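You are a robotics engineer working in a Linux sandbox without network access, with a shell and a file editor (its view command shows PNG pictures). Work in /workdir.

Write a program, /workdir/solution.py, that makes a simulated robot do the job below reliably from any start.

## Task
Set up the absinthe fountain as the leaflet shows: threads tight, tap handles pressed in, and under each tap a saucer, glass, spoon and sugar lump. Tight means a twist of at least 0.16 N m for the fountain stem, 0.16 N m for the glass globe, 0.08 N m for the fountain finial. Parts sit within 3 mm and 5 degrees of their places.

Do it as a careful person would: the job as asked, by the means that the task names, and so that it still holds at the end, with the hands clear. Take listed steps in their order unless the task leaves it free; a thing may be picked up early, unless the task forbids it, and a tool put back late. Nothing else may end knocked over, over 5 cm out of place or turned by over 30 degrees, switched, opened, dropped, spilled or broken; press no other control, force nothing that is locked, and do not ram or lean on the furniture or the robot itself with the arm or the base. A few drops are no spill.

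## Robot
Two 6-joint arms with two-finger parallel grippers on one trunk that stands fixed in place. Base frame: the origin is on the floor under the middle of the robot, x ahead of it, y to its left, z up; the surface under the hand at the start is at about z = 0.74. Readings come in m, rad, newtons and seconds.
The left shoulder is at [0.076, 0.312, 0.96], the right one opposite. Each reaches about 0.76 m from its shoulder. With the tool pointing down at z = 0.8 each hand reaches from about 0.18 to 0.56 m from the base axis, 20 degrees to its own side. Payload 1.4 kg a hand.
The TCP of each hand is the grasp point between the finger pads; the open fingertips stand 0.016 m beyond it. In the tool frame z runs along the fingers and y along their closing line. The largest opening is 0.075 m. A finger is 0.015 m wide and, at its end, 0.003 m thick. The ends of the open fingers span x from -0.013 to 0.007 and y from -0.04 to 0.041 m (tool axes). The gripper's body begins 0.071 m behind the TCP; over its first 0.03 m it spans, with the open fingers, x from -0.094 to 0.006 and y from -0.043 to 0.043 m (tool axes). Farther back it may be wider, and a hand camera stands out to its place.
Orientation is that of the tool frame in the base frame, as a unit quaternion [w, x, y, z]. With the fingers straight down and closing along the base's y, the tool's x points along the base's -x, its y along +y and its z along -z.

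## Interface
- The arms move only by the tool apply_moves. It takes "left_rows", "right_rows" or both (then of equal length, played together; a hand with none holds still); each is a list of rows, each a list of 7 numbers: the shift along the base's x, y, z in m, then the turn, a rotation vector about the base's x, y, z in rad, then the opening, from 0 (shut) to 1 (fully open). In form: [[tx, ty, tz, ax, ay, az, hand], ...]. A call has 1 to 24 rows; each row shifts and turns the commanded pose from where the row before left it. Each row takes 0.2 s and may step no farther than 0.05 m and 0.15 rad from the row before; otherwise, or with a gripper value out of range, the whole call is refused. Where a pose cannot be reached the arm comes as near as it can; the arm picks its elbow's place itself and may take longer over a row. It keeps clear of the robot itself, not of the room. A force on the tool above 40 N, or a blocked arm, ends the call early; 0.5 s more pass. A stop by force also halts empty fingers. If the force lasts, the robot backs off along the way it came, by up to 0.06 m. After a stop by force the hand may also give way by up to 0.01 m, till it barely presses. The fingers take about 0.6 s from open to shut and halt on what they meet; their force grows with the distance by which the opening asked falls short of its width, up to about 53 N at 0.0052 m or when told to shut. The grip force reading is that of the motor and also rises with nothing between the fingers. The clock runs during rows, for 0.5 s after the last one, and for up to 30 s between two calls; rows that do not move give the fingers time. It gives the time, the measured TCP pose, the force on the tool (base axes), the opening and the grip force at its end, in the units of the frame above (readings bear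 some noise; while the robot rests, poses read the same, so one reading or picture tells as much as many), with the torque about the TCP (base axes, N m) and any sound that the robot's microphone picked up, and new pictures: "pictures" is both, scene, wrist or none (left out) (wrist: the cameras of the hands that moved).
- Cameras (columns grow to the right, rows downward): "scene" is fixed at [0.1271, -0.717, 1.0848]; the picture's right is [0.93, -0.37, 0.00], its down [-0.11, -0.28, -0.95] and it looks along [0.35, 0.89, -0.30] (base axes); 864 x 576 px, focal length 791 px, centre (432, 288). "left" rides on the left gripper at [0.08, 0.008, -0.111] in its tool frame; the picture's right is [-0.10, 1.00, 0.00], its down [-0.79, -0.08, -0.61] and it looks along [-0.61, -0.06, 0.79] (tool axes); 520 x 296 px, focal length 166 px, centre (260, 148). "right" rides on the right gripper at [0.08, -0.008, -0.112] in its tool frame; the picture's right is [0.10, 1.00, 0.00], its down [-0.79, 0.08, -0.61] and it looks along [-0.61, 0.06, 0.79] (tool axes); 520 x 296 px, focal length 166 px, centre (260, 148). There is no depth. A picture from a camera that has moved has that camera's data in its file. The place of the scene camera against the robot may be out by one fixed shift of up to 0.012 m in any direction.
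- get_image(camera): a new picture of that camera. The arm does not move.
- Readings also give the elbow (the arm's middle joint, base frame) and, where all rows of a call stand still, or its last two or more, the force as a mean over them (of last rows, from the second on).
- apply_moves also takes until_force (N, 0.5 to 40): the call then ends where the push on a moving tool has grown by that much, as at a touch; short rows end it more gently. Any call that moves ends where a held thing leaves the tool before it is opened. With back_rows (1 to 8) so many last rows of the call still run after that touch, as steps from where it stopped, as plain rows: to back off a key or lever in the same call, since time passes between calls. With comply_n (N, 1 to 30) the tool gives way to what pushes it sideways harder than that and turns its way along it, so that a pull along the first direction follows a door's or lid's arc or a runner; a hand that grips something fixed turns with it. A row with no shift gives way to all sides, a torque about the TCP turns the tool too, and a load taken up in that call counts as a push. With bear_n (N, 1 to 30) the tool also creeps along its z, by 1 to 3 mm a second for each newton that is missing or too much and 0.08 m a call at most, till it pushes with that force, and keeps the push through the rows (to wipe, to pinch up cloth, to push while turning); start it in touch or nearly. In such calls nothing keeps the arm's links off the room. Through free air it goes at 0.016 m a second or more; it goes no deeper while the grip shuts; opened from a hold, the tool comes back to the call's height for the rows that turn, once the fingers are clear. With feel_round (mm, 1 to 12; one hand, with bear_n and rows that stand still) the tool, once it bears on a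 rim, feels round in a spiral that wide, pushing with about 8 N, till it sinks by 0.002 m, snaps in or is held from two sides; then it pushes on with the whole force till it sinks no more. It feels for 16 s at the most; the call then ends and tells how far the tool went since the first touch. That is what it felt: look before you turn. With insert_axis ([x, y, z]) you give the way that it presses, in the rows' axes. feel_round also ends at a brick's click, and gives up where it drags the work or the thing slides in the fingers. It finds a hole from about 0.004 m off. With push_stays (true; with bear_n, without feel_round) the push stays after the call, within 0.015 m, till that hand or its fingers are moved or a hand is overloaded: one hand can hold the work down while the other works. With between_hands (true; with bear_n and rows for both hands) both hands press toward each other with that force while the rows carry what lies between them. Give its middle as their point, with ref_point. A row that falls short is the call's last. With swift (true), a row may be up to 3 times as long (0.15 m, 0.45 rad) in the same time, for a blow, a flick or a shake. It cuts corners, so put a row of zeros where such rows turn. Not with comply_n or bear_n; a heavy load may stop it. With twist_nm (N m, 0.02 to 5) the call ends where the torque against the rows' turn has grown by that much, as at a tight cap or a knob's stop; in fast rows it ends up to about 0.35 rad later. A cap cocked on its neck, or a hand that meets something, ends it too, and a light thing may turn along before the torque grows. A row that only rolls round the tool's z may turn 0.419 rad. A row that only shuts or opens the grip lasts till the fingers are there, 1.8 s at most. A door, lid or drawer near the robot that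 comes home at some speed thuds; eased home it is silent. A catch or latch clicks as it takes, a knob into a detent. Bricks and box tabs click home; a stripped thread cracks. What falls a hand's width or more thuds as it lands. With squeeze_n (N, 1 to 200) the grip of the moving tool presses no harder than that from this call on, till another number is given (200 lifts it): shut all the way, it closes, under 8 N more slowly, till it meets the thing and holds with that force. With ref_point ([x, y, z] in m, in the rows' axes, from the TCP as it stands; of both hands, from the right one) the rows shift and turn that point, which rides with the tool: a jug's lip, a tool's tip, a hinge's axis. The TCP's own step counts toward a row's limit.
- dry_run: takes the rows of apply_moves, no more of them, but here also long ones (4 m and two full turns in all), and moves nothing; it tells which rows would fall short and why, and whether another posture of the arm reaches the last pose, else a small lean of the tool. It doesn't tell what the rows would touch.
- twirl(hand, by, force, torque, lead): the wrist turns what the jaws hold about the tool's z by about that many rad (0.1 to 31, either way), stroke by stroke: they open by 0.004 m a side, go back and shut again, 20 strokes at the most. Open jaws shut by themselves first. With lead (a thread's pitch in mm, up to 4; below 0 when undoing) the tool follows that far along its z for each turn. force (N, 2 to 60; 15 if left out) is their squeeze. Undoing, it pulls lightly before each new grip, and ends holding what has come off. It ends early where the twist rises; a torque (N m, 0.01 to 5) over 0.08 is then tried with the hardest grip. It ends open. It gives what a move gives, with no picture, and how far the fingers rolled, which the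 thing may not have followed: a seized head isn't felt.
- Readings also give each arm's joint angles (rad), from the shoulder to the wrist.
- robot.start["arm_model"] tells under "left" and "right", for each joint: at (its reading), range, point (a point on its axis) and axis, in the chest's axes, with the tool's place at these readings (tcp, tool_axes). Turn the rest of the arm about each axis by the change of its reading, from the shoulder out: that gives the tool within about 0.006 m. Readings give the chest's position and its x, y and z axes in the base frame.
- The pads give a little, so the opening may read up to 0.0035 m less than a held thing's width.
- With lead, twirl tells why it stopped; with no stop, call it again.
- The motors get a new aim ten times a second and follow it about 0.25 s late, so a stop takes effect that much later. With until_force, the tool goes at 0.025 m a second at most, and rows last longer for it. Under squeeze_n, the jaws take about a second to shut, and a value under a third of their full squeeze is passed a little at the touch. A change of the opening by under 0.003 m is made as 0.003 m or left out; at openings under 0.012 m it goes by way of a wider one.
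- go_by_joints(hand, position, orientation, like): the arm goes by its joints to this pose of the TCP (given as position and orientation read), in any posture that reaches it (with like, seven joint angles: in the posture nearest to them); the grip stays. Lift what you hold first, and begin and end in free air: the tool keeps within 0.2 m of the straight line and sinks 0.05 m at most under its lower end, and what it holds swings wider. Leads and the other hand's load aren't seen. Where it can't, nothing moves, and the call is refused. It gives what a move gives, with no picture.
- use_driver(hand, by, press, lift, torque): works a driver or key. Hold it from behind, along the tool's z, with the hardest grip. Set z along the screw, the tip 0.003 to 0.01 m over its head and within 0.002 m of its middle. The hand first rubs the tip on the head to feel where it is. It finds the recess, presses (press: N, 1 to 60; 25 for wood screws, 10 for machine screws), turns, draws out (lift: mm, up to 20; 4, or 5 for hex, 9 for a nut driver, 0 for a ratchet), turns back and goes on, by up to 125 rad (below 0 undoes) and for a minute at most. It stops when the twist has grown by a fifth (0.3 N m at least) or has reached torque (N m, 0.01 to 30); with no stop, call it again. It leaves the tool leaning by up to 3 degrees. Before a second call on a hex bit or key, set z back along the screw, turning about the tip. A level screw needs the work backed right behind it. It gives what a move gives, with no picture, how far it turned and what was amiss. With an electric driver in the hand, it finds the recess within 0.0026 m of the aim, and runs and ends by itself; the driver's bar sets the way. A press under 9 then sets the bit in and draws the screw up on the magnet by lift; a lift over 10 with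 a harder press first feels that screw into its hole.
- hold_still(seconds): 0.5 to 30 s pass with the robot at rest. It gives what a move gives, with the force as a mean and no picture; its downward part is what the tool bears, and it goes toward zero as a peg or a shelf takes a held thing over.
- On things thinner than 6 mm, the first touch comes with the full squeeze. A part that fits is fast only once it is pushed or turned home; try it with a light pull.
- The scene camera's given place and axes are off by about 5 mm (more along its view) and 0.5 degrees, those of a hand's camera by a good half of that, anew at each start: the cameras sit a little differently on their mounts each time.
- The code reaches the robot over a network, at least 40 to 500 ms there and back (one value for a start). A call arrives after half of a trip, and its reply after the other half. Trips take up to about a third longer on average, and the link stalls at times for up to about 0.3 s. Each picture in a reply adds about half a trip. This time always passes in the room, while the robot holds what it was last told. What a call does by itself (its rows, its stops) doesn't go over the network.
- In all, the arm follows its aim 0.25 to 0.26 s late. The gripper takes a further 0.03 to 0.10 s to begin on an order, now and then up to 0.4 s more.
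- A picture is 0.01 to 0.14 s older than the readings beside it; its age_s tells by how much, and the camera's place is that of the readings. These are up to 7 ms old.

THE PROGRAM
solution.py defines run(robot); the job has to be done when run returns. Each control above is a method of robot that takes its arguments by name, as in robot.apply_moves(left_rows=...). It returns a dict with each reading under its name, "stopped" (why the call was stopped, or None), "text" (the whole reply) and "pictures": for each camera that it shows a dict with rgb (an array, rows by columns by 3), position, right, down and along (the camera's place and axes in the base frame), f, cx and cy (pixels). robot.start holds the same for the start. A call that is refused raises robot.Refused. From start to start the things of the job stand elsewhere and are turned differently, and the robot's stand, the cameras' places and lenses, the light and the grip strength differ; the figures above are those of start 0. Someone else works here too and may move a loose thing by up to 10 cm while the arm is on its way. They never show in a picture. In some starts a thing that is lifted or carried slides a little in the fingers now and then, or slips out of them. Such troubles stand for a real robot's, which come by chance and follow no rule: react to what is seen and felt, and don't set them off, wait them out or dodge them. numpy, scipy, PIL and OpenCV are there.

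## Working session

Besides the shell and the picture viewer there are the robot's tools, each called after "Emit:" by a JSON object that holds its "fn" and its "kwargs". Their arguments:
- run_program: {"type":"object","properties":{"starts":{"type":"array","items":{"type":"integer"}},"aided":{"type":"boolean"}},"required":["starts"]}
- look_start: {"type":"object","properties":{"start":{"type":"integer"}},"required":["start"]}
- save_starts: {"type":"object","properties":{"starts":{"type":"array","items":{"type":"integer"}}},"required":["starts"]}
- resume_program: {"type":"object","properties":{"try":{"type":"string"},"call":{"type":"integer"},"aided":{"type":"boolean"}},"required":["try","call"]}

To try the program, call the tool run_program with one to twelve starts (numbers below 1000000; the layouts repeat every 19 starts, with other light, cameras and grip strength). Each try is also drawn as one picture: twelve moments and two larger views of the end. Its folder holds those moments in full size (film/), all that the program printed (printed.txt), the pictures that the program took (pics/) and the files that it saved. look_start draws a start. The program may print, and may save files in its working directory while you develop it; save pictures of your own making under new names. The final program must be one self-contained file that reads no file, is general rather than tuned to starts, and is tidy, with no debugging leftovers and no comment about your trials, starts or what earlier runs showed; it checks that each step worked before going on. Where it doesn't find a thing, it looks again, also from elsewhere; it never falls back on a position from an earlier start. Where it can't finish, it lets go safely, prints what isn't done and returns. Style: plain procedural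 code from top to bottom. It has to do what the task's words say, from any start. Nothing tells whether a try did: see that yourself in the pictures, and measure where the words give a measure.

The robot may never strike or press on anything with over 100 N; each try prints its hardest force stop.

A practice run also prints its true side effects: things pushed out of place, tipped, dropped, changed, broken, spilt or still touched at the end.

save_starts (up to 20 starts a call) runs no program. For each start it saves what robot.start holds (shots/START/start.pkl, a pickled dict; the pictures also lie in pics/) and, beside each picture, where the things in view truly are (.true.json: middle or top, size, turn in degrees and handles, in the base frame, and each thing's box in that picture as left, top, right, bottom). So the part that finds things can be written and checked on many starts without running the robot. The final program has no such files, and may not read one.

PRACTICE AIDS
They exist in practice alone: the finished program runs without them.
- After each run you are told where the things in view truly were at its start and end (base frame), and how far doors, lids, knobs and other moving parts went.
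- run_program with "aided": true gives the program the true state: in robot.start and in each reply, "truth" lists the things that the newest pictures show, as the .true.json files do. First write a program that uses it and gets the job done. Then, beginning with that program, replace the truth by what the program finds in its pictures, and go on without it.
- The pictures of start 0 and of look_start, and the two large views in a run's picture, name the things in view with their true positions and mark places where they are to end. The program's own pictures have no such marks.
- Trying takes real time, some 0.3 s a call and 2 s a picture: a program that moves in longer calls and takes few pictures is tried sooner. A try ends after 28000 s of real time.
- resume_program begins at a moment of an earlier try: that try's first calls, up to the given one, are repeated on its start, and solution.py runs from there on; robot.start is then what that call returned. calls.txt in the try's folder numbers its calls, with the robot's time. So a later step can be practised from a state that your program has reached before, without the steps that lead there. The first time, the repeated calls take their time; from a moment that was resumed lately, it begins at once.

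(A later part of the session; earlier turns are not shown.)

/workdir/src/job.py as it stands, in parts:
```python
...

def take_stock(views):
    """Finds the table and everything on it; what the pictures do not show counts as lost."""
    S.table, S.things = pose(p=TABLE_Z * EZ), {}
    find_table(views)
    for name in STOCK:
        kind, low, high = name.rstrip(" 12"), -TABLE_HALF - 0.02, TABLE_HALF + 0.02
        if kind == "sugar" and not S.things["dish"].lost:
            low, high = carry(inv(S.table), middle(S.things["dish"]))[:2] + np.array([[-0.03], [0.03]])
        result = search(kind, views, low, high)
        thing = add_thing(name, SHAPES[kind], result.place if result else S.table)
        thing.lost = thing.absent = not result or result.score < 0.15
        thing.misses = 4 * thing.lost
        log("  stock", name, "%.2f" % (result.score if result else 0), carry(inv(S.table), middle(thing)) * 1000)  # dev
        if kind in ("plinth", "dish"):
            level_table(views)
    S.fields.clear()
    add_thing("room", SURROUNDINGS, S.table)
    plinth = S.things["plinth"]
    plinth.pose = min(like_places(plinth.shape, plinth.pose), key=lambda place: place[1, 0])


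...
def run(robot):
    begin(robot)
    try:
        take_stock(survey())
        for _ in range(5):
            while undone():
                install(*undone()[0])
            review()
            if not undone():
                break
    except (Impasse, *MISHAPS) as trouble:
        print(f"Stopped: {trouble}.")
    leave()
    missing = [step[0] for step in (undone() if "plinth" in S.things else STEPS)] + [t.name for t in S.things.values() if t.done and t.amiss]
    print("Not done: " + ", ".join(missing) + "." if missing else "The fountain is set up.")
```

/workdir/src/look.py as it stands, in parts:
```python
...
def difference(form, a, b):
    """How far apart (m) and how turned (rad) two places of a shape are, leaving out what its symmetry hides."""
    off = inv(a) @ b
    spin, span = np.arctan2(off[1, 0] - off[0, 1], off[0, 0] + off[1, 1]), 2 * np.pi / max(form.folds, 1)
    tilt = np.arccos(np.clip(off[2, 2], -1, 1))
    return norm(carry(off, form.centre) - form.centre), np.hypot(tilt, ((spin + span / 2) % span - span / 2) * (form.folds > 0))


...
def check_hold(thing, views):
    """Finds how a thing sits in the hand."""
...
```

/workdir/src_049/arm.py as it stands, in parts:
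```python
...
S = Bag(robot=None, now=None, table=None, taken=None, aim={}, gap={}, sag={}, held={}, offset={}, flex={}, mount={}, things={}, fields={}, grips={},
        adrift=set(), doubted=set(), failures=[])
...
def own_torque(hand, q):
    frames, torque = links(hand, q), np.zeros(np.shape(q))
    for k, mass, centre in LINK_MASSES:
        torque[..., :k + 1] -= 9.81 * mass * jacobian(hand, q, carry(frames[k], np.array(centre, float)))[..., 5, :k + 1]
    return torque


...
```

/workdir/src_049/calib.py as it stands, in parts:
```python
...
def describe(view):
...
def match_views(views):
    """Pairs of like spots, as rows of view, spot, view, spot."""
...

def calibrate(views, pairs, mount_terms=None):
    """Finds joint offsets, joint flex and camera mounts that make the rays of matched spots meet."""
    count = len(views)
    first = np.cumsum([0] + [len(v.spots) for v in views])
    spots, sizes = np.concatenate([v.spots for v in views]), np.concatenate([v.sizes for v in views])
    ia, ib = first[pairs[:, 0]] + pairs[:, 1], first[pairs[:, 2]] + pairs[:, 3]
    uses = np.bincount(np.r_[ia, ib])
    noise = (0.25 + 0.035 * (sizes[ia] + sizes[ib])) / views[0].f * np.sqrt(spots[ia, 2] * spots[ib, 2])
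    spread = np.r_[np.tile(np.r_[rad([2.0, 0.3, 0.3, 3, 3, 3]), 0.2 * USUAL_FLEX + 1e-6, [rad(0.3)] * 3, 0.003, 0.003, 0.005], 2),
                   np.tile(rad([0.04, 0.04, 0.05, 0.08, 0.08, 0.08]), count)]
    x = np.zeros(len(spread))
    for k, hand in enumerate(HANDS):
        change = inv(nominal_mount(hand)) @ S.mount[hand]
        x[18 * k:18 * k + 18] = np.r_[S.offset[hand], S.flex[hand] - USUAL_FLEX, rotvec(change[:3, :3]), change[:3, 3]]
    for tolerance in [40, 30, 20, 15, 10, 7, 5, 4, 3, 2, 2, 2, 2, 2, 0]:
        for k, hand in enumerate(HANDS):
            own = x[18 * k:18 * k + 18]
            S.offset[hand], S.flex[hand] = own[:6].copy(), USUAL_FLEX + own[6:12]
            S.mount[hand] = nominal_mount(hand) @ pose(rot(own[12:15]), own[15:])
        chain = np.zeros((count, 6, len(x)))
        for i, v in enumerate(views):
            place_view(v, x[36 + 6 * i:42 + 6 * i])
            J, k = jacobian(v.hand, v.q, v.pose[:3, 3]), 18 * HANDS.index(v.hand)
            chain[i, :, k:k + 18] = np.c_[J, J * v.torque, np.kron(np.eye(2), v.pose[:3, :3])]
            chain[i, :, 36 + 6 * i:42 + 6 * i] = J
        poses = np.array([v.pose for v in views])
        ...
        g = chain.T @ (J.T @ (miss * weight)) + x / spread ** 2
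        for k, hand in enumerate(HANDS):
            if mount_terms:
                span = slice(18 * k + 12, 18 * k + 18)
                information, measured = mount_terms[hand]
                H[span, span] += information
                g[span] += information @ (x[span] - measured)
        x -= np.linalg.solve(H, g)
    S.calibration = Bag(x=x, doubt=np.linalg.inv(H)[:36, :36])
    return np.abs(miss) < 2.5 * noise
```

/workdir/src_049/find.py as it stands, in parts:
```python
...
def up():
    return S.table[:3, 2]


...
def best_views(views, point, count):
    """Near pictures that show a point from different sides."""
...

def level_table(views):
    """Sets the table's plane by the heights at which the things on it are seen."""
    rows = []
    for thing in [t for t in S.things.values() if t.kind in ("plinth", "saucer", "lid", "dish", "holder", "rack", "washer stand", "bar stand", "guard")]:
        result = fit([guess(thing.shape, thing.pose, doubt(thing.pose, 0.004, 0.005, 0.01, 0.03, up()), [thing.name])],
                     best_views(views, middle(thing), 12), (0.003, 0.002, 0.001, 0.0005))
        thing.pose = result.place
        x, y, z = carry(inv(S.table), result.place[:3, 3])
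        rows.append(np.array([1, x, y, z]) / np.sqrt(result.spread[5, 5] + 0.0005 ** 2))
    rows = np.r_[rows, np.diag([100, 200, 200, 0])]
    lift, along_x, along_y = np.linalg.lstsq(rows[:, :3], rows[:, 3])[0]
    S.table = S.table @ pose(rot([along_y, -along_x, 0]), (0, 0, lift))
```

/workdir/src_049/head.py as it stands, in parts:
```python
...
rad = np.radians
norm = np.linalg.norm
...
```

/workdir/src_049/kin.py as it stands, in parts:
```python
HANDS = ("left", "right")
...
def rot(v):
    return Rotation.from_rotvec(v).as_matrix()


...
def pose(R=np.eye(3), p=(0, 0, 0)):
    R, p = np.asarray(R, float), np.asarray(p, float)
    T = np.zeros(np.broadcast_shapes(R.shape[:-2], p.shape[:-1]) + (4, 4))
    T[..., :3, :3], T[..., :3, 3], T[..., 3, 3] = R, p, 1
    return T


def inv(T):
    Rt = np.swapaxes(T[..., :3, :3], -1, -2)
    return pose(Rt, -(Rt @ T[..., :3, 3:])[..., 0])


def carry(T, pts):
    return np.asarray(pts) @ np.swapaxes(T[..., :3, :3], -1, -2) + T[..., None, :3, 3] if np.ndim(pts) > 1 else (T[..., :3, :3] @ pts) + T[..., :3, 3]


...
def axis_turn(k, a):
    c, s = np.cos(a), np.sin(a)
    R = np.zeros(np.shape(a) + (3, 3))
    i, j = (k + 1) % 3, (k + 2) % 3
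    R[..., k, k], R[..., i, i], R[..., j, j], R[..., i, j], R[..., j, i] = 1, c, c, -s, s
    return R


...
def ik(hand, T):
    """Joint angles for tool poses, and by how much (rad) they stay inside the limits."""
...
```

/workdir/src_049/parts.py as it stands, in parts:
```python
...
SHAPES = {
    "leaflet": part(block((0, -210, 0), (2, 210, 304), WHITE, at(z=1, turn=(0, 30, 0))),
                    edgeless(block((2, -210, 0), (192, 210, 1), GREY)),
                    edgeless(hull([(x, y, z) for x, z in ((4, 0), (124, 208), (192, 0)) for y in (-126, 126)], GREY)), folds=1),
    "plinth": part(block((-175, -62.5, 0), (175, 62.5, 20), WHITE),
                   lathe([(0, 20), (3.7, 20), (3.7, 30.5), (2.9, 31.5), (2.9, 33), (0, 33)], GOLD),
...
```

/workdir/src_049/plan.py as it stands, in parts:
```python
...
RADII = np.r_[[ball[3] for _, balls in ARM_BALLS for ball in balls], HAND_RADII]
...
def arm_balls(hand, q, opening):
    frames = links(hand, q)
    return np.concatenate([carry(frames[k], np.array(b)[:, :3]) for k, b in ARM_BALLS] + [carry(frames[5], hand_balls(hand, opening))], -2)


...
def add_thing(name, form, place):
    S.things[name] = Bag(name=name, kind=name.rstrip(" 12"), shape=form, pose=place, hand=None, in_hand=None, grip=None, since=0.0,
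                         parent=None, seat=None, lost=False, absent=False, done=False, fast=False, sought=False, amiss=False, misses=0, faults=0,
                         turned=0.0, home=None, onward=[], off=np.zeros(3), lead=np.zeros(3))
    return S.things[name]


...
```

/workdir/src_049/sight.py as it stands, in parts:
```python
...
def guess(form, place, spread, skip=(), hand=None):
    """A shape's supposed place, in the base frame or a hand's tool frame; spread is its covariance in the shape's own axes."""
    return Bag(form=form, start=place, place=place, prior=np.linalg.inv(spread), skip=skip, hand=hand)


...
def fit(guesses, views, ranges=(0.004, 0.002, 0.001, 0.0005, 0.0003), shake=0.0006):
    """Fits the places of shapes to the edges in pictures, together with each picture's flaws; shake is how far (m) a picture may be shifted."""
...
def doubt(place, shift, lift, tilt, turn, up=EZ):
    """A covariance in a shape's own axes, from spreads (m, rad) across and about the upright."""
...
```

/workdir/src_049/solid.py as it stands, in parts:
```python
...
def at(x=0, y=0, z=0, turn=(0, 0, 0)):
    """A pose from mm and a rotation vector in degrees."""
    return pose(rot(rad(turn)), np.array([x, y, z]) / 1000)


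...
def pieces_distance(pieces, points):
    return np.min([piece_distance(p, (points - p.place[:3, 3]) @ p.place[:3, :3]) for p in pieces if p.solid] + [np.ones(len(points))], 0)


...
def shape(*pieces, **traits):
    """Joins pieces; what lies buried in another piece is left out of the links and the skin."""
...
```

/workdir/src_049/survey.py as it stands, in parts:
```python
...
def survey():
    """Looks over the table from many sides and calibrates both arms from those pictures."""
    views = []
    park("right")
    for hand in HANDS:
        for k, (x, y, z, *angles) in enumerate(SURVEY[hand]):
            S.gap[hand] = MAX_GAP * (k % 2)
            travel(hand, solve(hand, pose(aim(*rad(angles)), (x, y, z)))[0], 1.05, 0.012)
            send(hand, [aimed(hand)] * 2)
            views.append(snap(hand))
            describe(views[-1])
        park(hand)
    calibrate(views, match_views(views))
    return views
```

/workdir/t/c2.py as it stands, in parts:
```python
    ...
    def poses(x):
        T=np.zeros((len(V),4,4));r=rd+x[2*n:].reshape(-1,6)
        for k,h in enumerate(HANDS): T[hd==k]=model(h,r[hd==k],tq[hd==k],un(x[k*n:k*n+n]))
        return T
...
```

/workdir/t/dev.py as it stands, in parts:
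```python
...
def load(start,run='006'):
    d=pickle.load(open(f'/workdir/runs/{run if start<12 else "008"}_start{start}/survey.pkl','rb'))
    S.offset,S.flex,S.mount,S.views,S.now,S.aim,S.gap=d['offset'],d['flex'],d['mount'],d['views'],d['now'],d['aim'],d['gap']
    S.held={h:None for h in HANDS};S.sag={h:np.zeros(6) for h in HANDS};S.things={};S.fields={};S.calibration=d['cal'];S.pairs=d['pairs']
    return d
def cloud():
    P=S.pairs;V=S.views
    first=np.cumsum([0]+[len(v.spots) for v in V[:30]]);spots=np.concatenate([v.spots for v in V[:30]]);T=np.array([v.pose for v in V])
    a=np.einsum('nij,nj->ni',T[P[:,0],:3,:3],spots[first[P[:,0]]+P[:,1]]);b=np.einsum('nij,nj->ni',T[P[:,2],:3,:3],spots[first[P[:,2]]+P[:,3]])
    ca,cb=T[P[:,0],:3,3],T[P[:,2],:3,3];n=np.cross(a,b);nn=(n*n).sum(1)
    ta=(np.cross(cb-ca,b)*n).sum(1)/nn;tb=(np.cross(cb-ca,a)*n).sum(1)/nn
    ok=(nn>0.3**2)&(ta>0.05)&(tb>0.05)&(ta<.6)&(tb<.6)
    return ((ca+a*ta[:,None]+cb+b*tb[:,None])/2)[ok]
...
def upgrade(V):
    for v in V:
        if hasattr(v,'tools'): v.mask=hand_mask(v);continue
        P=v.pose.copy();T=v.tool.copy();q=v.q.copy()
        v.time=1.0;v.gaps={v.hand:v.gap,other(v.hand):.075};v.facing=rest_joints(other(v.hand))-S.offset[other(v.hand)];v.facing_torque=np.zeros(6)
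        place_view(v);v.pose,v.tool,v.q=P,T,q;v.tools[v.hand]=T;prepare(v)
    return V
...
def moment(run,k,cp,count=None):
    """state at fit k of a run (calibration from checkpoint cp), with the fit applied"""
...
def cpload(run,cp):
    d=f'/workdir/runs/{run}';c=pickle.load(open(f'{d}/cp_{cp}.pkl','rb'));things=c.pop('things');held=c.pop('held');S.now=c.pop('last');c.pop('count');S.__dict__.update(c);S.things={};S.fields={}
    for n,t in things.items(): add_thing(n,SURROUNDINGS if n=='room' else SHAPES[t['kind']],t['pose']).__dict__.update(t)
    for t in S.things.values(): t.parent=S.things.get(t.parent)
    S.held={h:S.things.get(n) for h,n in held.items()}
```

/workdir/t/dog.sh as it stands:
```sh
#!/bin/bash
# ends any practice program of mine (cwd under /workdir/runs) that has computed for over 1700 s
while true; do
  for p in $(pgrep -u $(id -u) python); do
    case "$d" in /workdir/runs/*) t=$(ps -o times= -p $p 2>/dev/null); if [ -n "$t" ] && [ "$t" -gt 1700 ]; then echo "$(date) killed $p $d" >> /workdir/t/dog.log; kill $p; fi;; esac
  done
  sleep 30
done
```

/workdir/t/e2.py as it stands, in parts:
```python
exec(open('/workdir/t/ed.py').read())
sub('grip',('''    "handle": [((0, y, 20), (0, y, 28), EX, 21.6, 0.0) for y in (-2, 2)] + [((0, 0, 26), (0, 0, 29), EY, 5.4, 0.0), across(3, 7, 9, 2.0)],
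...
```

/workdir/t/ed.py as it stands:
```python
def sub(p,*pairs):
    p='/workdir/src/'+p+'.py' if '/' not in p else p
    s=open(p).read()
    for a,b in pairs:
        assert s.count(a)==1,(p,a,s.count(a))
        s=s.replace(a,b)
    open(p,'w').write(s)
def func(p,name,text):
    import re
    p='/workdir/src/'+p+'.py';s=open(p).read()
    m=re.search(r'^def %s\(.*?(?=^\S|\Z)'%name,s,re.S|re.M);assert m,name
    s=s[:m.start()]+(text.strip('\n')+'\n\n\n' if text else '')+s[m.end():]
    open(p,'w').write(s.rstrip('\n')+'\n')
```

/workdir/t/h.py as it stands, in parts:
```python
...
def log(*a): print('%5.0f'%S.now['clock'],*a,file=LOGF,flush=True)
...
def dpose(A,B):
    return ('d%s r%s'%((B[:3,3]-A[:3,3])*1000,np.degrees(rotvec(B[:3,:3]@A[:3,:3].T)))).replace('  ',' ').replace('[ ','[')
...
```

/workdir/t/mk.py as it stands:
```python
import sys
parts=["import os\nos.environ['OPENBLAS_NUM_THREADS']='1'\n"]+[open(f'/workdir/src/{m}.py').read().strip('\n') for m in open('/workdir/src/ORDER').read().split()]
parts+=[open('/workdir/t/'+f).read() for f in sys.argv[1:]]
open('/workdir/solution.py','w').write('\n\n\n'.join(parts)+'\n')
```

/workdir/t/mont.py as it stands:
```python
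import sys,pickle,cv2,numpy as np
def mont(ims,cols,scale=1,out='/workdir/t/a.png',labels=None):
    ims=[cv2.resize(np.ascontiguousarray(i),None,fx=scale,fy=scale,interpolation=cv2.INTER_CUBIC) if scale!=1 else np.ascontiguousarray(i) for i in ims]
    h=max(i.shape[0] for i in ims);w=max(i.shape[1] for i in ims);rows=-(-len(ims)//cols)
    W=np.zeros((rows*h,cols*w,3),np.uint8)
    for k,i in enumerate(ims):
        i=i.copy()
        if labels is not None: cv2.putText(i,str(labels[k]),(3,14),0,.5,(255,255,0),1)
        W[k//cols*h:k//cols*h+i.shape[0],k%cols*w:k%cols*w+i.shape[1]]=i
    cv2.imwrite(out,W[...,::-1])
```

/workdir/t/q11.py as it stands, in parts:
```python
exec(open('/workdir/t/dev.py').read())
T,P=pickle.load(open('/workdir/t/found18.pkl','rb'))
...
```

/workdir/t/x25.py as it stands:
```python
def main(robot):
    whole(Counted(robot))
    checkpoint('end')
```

```bash
cd /workdir; cat > t/q12.py <<'E'
exec(open('/workdir/t/dev.py').read())
T,P=pickle.load(open('/workdir/t/found18.pkl','rb'))
run='049_start75';cpload(run,'stem');C=pickle.load(open(f'/workdir/runs/{run}/calls.pkl','rb'))
c=[c for c in C if c[0]==113][0];T=c[4]['right'].copy();out=[]
for r in c[2]['right_rows']:
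    T=pose(rot(np.array(r[3:6]))@T[:3,:3],T[:3,3]+r[:3]);q=ik('right',T)[0];B=arm_balls('right',q+S.offset['right']+S.flex['right']*own_torque('right',q),.075)
    out.append([round(1000*(pieces_distance(SHAPES['leaflet'].pieces,carry(inv(L),B))-RADII).min()) for L in (S.things['leaflet'].pose,P['leaflet'])])
print(out)
E
python3 t/q12.py; cat > t/e3.py <<'E'
exec(open('/workdir/t/ed.py').read())
sub('calib',('''def calibrate(views, pairs, mount_terms=None):
    """Finds joint offsets, joint flex and camera mounts that make the rays of matched spots meet."""
''','''def meeting_points(eyes, a, b):
    """Where pairs of rays from pairs of eyes meet, for those that cross at a fair angle."""
    normal = np.cross(a, b)
    far = (np.cross(eyes[:, 1] - eyes[:, 0], b) * normal).sum(1) / ((normal ** 2).sum(1) + 1e-9)
    return (eyes[:, 0] + a * far[:, None])[(norm(normal, axis=1) > 0.25) & (far > 0.05)]


def calibrate(views, pairs):
    """Finds joint offsets, joint flex and camera mounts that make the rays of matched spots meet, and gives the points where they do."""
'''),
('''        for k, hand in enumerate(HANDS):
            if mount_terms:
                span = slice(18 * k + 12, 18 * k + 18)
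                information, measured = mount_terms[hand]
                H[span, span] += information
                g[span] += information @ (x[span] - measured)
''',''),
('''    S.calibration = Bag(x=x, doubt=np.linalg.inv(H)[:36, :36])
    return np.abs(miss) < 2.5 * noise''','''    met = np.abs(miss) < 2.5 * noise
    return meeting_points(poses[pairs[met][:, ::2], :3, 3], a[met], b[met])'''))
sub('survey',('''    """Looks over the table from many sides and calibrates both arms from those pictures."""''','''    """Looks over the table from many sides and calibrates both arms from those pictures; gives them and the points seen in two of them."""'''),
('''    calibrate(views, match_views(views))
    return views''','''    return views, calibrate(views, match_views(views))'''))
sub('find',('''def level_table(views):''','''def square_leaflet(start, points, views):
    """The best fit of the leaflet near a place: the points of its print give the plane of its face, and its edges the rest."""
    form, offsets = SHAPES["leaflet"], np.arange(-0.1, 0.1, 0.002)
    places, counts = [start @ pose(axis_turn(2, yaw)) for yaw in rad(np.arange(-15, 15.1, 0.5))], []
    for place in places:
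        x, y, z = carry(inv(place), points).T
        counts.append(np.histogram((x - z * np.tan(rad(30)))[(np.abs(y) < 0.22) & (np.abs(z - 0.145) < 0.12)], offsets)[0])
    turn, offset = np.unravel_index(ndimage.gaussian_filter(np.float32(counts), 1).argmax(), np.shape(counts))
    starts = [places[turn] @ pose(p=(offsets[offset] + 0.001, y, 0)) for y in np.arange(-0.05, 0.051, 0.01)]
    results = [fit([guess(form, place, doubt(place, 0.008, 0.0013, 0.004, 0.01, up()), ["leaflet"])], best_views(views, carry(place, form.centre), 12),
                   (0.008, 0.006, 0.004, 0.002, 0.001)) for place in starts]
    return max(results, key=lambda result: result.support - 15 * abs(carry(inv(result.start), result.place[:3, 3])[0]))


def level_table(views):'''))
sub('job',('def take_stock(views):','def take_stock(views, points):'),
('''        if kind in ("plinth", "dish"):
''','''        if kind == "leaflet":
            thing.pose = square_leaflet(thing.pose, points, views).place
            log("  leaflet", dpose(result.place, thing.pose))  # dev
        if kind in ("plinth", "dish"):
'''),('take_stock(survey())','take_stock(*survey())'))
E
python3 t/e3.py; grep -n "calibration\|mount_terms" src/*.py t/h.py; cat > t/q13.py <<'E'
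exec(open('/workdir/t/dev.py').read())
for st in map(int,sys.argv[1:]):
    load(st);upgrade(S.views);V=S.views[:30];S.table,P=pickle.load(open(f'/workdir/t/found{st}.pkl','rb'));add_thing('plinth',SHAPES['plinth'],P['plinth'])
    Pp=S.pairs;first=np.cumsum([0]+[len(v.spots) for v in V]);spots=np.concatenate([v.spots for v in V]);T=np.array([v.pose for v in V])
    a=np.einsum('nij,nj->ni',T[Pp[:,0],:3,:3],spots[first[Pp[:,0]]+Pp[:,1]]);b=np.einsum('nij,nj->ni',T[Pp[:,2],:3,:3],spots[first[Pp[:,2]]+Pp[:,3]])
    pts=meeting_points(T[Pp[:,::2],:3,3],a,b);out=[]
    for d in ((0,0,0),(33,15,5),(-25,-30,-8)):
        start=P['leaflet']@at(d[0],d[1],turn=(0,0,d[2]));add_thing('leaflet',SHAPES['leaflet'],start);t0=time.time();r=square_leaflet(start,pts,V)
        out.append('%s %.2f off%.0f'%(dpose(P['leaflet'],r.place),r.support,1000*carry(inv(r.start),r.place[:3,3])[0]))
    L=carry(inv(r.place@SHAPES['leaflet'].pieces[0].place),pts);on=L[(np.abs(L[:,0])<.003)&(np.abs(L[:,1])<.3)&(np.abs(L[:,2]-.15)<.15)]
    print(st,len(pts),len(on),(np.percentile(on[:,1],(.5,99.5))*1000).round(),' | '.join(out).replace('  ',' '),'%.1fs'%(time.time()-t0),flush=True)
E
(timeout 280 python3 t/q13.py 0 1 2 3 4 5 6 7 8 9 > t/o1.txt 2>&1 &); timeout 280 python3 t/q13.py 10 11 12 13 14 15 16 17 18 > t/o2.txt 2>&1; sleep 8; cat t/o1.txt t/o2.txt
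```

```text
[[179, 144], [155, 119], [125, 88], [96, 58], [70, 28], [52, 1], [49, 5], [33, 10], [23, -6], [27, -11], [26, -13], [30, -13], [35, -5], [42, 3], [48, 11], [52, 15]]
0 4181 2447 [-194.  198.] d[-0.8 -0.5 0.6] r[ 0.07 0.1 -0.03] 0.71 off2 | d[-0.8 -0.5 0.6] r[ 0.07 0.1 -0.03] 0.71 off1 | d[-0.8 -0.5 0.6] r[ 0.07 0.1 -0.02] 0.71 off1 1.7s
1 6119 3959 [-192.  207.] d[ 3. -5.8 1.4] r[-0.02 0.38 1.67] 0.66 off2 | d[ 2.9 -5.2 1.7] r[0.06 0.4 1.68] 0.65 off1 | d[ 3. -5.8 1.4] r[-0.02 0.37 1.68] 0.66 off2 1.7s
2 4135 2581 [-196.  197.] d[-0.4 0.3 0.8] r[0.16 0.05 0.14] 0.67 off3 | d[-0.1 -0.1 0.4] r[0.15 0.04 0.11] 0.67 off2 | d[-0.1 -0.9 0.3] r[0.18 0.05 0.19] 0.67 off2 1.6s
3 5170 3567 [-193.  205.] d[-0.3 -1.4 0.5] r[-0.06 -0.  0.06] 0.64 off1 | d[-0.3 -1.3 0.5] r[-0.06 -0.  0.05] 0.64 off2 | d[-0.3 -1.3 0.5] r[-0.06 -0.  0.05] 0.64 off2 1.6s
4 4974 3034 [-194.  196.] d[-0.6 -1.5 0.8] r[ 0.04 -0.1  0.15] 0.66 off0 | d[-0.9 -0.8 0.9] r[-0.01 -0.06 0.07] 0.66 off1 | d[-0.7 -1.4 0.8] r[ 0.03 -0.09 0.14] 0.66 off2 1.6s
5 7248 4980 [-192.  203.] d[-1.2 -1.5 0.7] r[-0.07 -0.08 -0.08] 0.65 off2 | d[-1.2 -1.5 0.7] r[-0.07 -0.08 -0.08] 0.65 off3 | d[-1.3 -1.3 0.7] r[-0.1 -0.09 -0.1 ] 0.65 off2 1.7s
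6 7155 4970 [-192.  197.] d[ 0.1 -0.5 -0.6] r[ 0.11 -0.23 0.11] 0.65 off1 | d[-0.1 -0.7 -0.4] r[ 0.07 -0.22 0.08] 0.67 off2 | d[ 0.1 -0.5 -0.6] r[ 0.11 -0.23 0.11] 0.65 off2 1.7s
7 3748 2327 [-192.  198.] d[-0.8 -6.4 0.6] r[0.58 0.02 0.74] 0.66 off2 | d[-1.1 -6.9 0.3] r[ 0.52 -0.02 0.79] 0.67 off1 | d[-0.4 -7.5 -0.3] r[ 0.44 -0.09 0.69] 0.67 off2 1.7s
8 3931 2386 [-194.  196.] d[1.6 2.5 1.5] r[ 0.37 0.27 -0.63] 0.74 off3 | d[1.7 2.6 1.5] r[ 0.37 0.27 -0.64] 0.74 off2 | d[1.7 2.5 1.5] r[ 0.37 0.27 -0.64] 0.74 off1 1.7s
9 5659 3641 [-192.  205.] d[-0.5 -0.4 -0. ] r[ 0.02 -0.14 0.03] 0.73 off3 | d[-0.5 -0.4 -0. ] r[ 0.02 -0.13 0.03] 0.73 off2 | d[-0.5 -0.4 -0. ] r[ 0.02 -0.13 0.03] 0.73 off2 1.7s
10 5224 3469 [-193.  196.] d[23.4 9.9 1.9] r[ 0.94 -0.57 1.5 ] 0.70 off4 | d[23.4 9.8 1.9] r[ 0.96 -0.56 1.51] 0.69 off5 | d[23.4 9.8 1.9] r[ 0.96 -0.56 1.51] 0.70 off4 1.7s
11 4889 3023 [-194.  206.] d[9.5 4.2 1.5] r[ 1.27 -0.54 0.21] 0.71 off3 | d[9.5 4.2 1.5] r[ 1.27 -0.55 0.21] 0.71 off3 | d[9.5 4.2 1.5] r[ 1.27 -0.55 0.21] 0.71 off4 1.8s
12 4959 3194 [-192.  196.] d[-0.9 -0.1 0.5] r[ 0.09 -0.01 0.09] 0.70 off2 | d[-0.9 -0.1 0.5] r[ 0.09 -0.01 0.09] 0.71 off3 | d[-0.9 -0.1 0.5] r[ 0.09 -0.01 0.09] 0.70 off3 1.7s
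13 4324 2650 [-194.  198.] d[-0.2 -0.3 -0.2] r[-0.1 -0.31 -0.13] 0.70 off3 | d[-0. -0.5 -0.3] r[-0.06 -0.28 -0.1 ] 0.71 off2 | d[-0.1 -0.4 -0.3] r[-0.08 -0.31 -0.11] 0.71 off2 1.6s
14 6886 4417 [-194.  203.] d[-0.5 1. -0. ] r[-0.27 -0.01 -0.11] 0.67 off1 | d[ 0.4 -0.3 -0.7] r[-0.07 -0.08 0.03] 0.68 off0 | d[-0.5 1. -0. ] r[-0.26 -0.01 -0.11] 0.67 off-0 1.5s
15 6148 4161 [-193.  197.] d[-0.3 -0.3 0.1] r[ 0.13 -0.15 0.18] 0.71 off3 | d[-0.3 -0.4 0.1] r[ 0.14 -0.15 0.18] 0.71 off2 | d[-0.3 -0.3 0.1] r[ 0.13 -0.15 0.18] 0.71 off2 1.7s
16 4665 2895 [-194.  196.] d[22.2 10.6 0.1] r[ 1.26 -0.76 0.97] 0.70 off3 | d[22.2 10.6 0.1] r[ 1.26 -0.77 0.96] 0.70 off4 | d[22.2 10.6 0.1] r[ 1.26 -0.76 0.97] 0.70 off3 1.7s
17 4476 2523 [-193.  196.] d[-1.2 -0.2 1.2] r[0.01 0.18 0.01] 0.68 off2 | d[-1.2 -0.2 1.2] r[0.01 0.19 0.01] 0.68 off3 | d[-1.2 -0.2 1.2] r[0.01 0.18 0.02] 0.68 off3 1.8s
18 4946 3167 [-195.  196.] d[-0. -0.6 -0.1] r[-0.07 -0.23 -0.1 ] 0.69 off3 | d[ 0.2 -0.4 -0.3] r[ 0.02 -0.27 -0.04] 0.69 off2 | d[-0. -0.6 -0.1] r[-0.07 -0.24 -0.1 ] 0.69 off2 1.6s
```

```bash
cd /workdir; rm -f t/track.py; python3 t/mk.py h.py x25.py; python3 - <<'E'
exec(open('/workdir/t/dev.py').read())
# smoke test of survey calibration -> points -> stock on saved pictures
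load(18);upgrade(S.views);V=S.views[:30]
for v in V: describe(v)
t0=time.time();pts=calibrate(V,match_views(V));print(pts.shape,time.time()-t0)
log=lambda *a:print(*a) if 'leaflet' in str(a) else None
take_stock(V,pts);print(time.time()-t0,[n for n,t in S.things.items() if t.lost])
f,th,V=moment('049_start72',354,'glass1');th.in_hand=f.start;note=lambda *a:print(a[0]);check_hold(th,V);print(difference(th.shape,f.start,th.in_hand))
f,th,V=moment('049_start67',81,'washer');th.in_hand=f.start;check_hold(th,V);print(difference(th.shape,f.start,th.in_hand))
f,th,V=moment('049_start78',72,'washer');th.in_hand=f.start;check_hold(th,V);print(difference(th.shape,f.start,th.in_hand))
E
cp -r src src_050; df -h /workdir | tail -1; ps aux | grep -c "[d]og.sh"
```

```text
(4975, 3) 1.1000795364379883
  stock leaflet 0.31 [138.094 -15.651 132.604]
  leaflet d[-5.5 -5.2  1. ] r[ 0.13 -0.25  7.94]
51.52979636192322 []
hold
(np.float64(0.0005487375708408901), np.float64(0.020681014042584076))
hold
(np.float64(0.0006170805670323541), np.float64(0.010621314402082317))
hold
hold again
(np.float64(0.023452791647085202), np.float64(0.31766667123847236))
/dev/vda        252G   16G   66G  20% /
0
```

```bash
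cd /workdir; setsid nohup bash /workdir/t/dog.sh >/tmp/dog.out 2>&1 < /dev/null & disown; sleep 2; ps aux | grep "[d]og.sh"; cat /tmp/dog.out
```

```text
bash: line 595: setsid: command not found
```

```bash
cd /workdir; which pgrep ps readlink nohup; python3 -c "
import subprocess
subprocess.Popen(['bash','/workdir/t/dog.sh'],start_new_session=True,stdin=subprocess.DEVNULL,stdout=open('/tmp/dog.out','w'),stderr=subprocess.STDOUT)"; sleep 2; ps aux | grep "[d]og.sh"; cat /tmp/dog.out
```

```text
/sbin/pgrep
/sbin/ps
/bin/readlink
/bin/nohup
agent    18285  0.0  0.1   5260  4200 ?        Ss   08:37   0:00 bash /workdir/t/dog.sh
```

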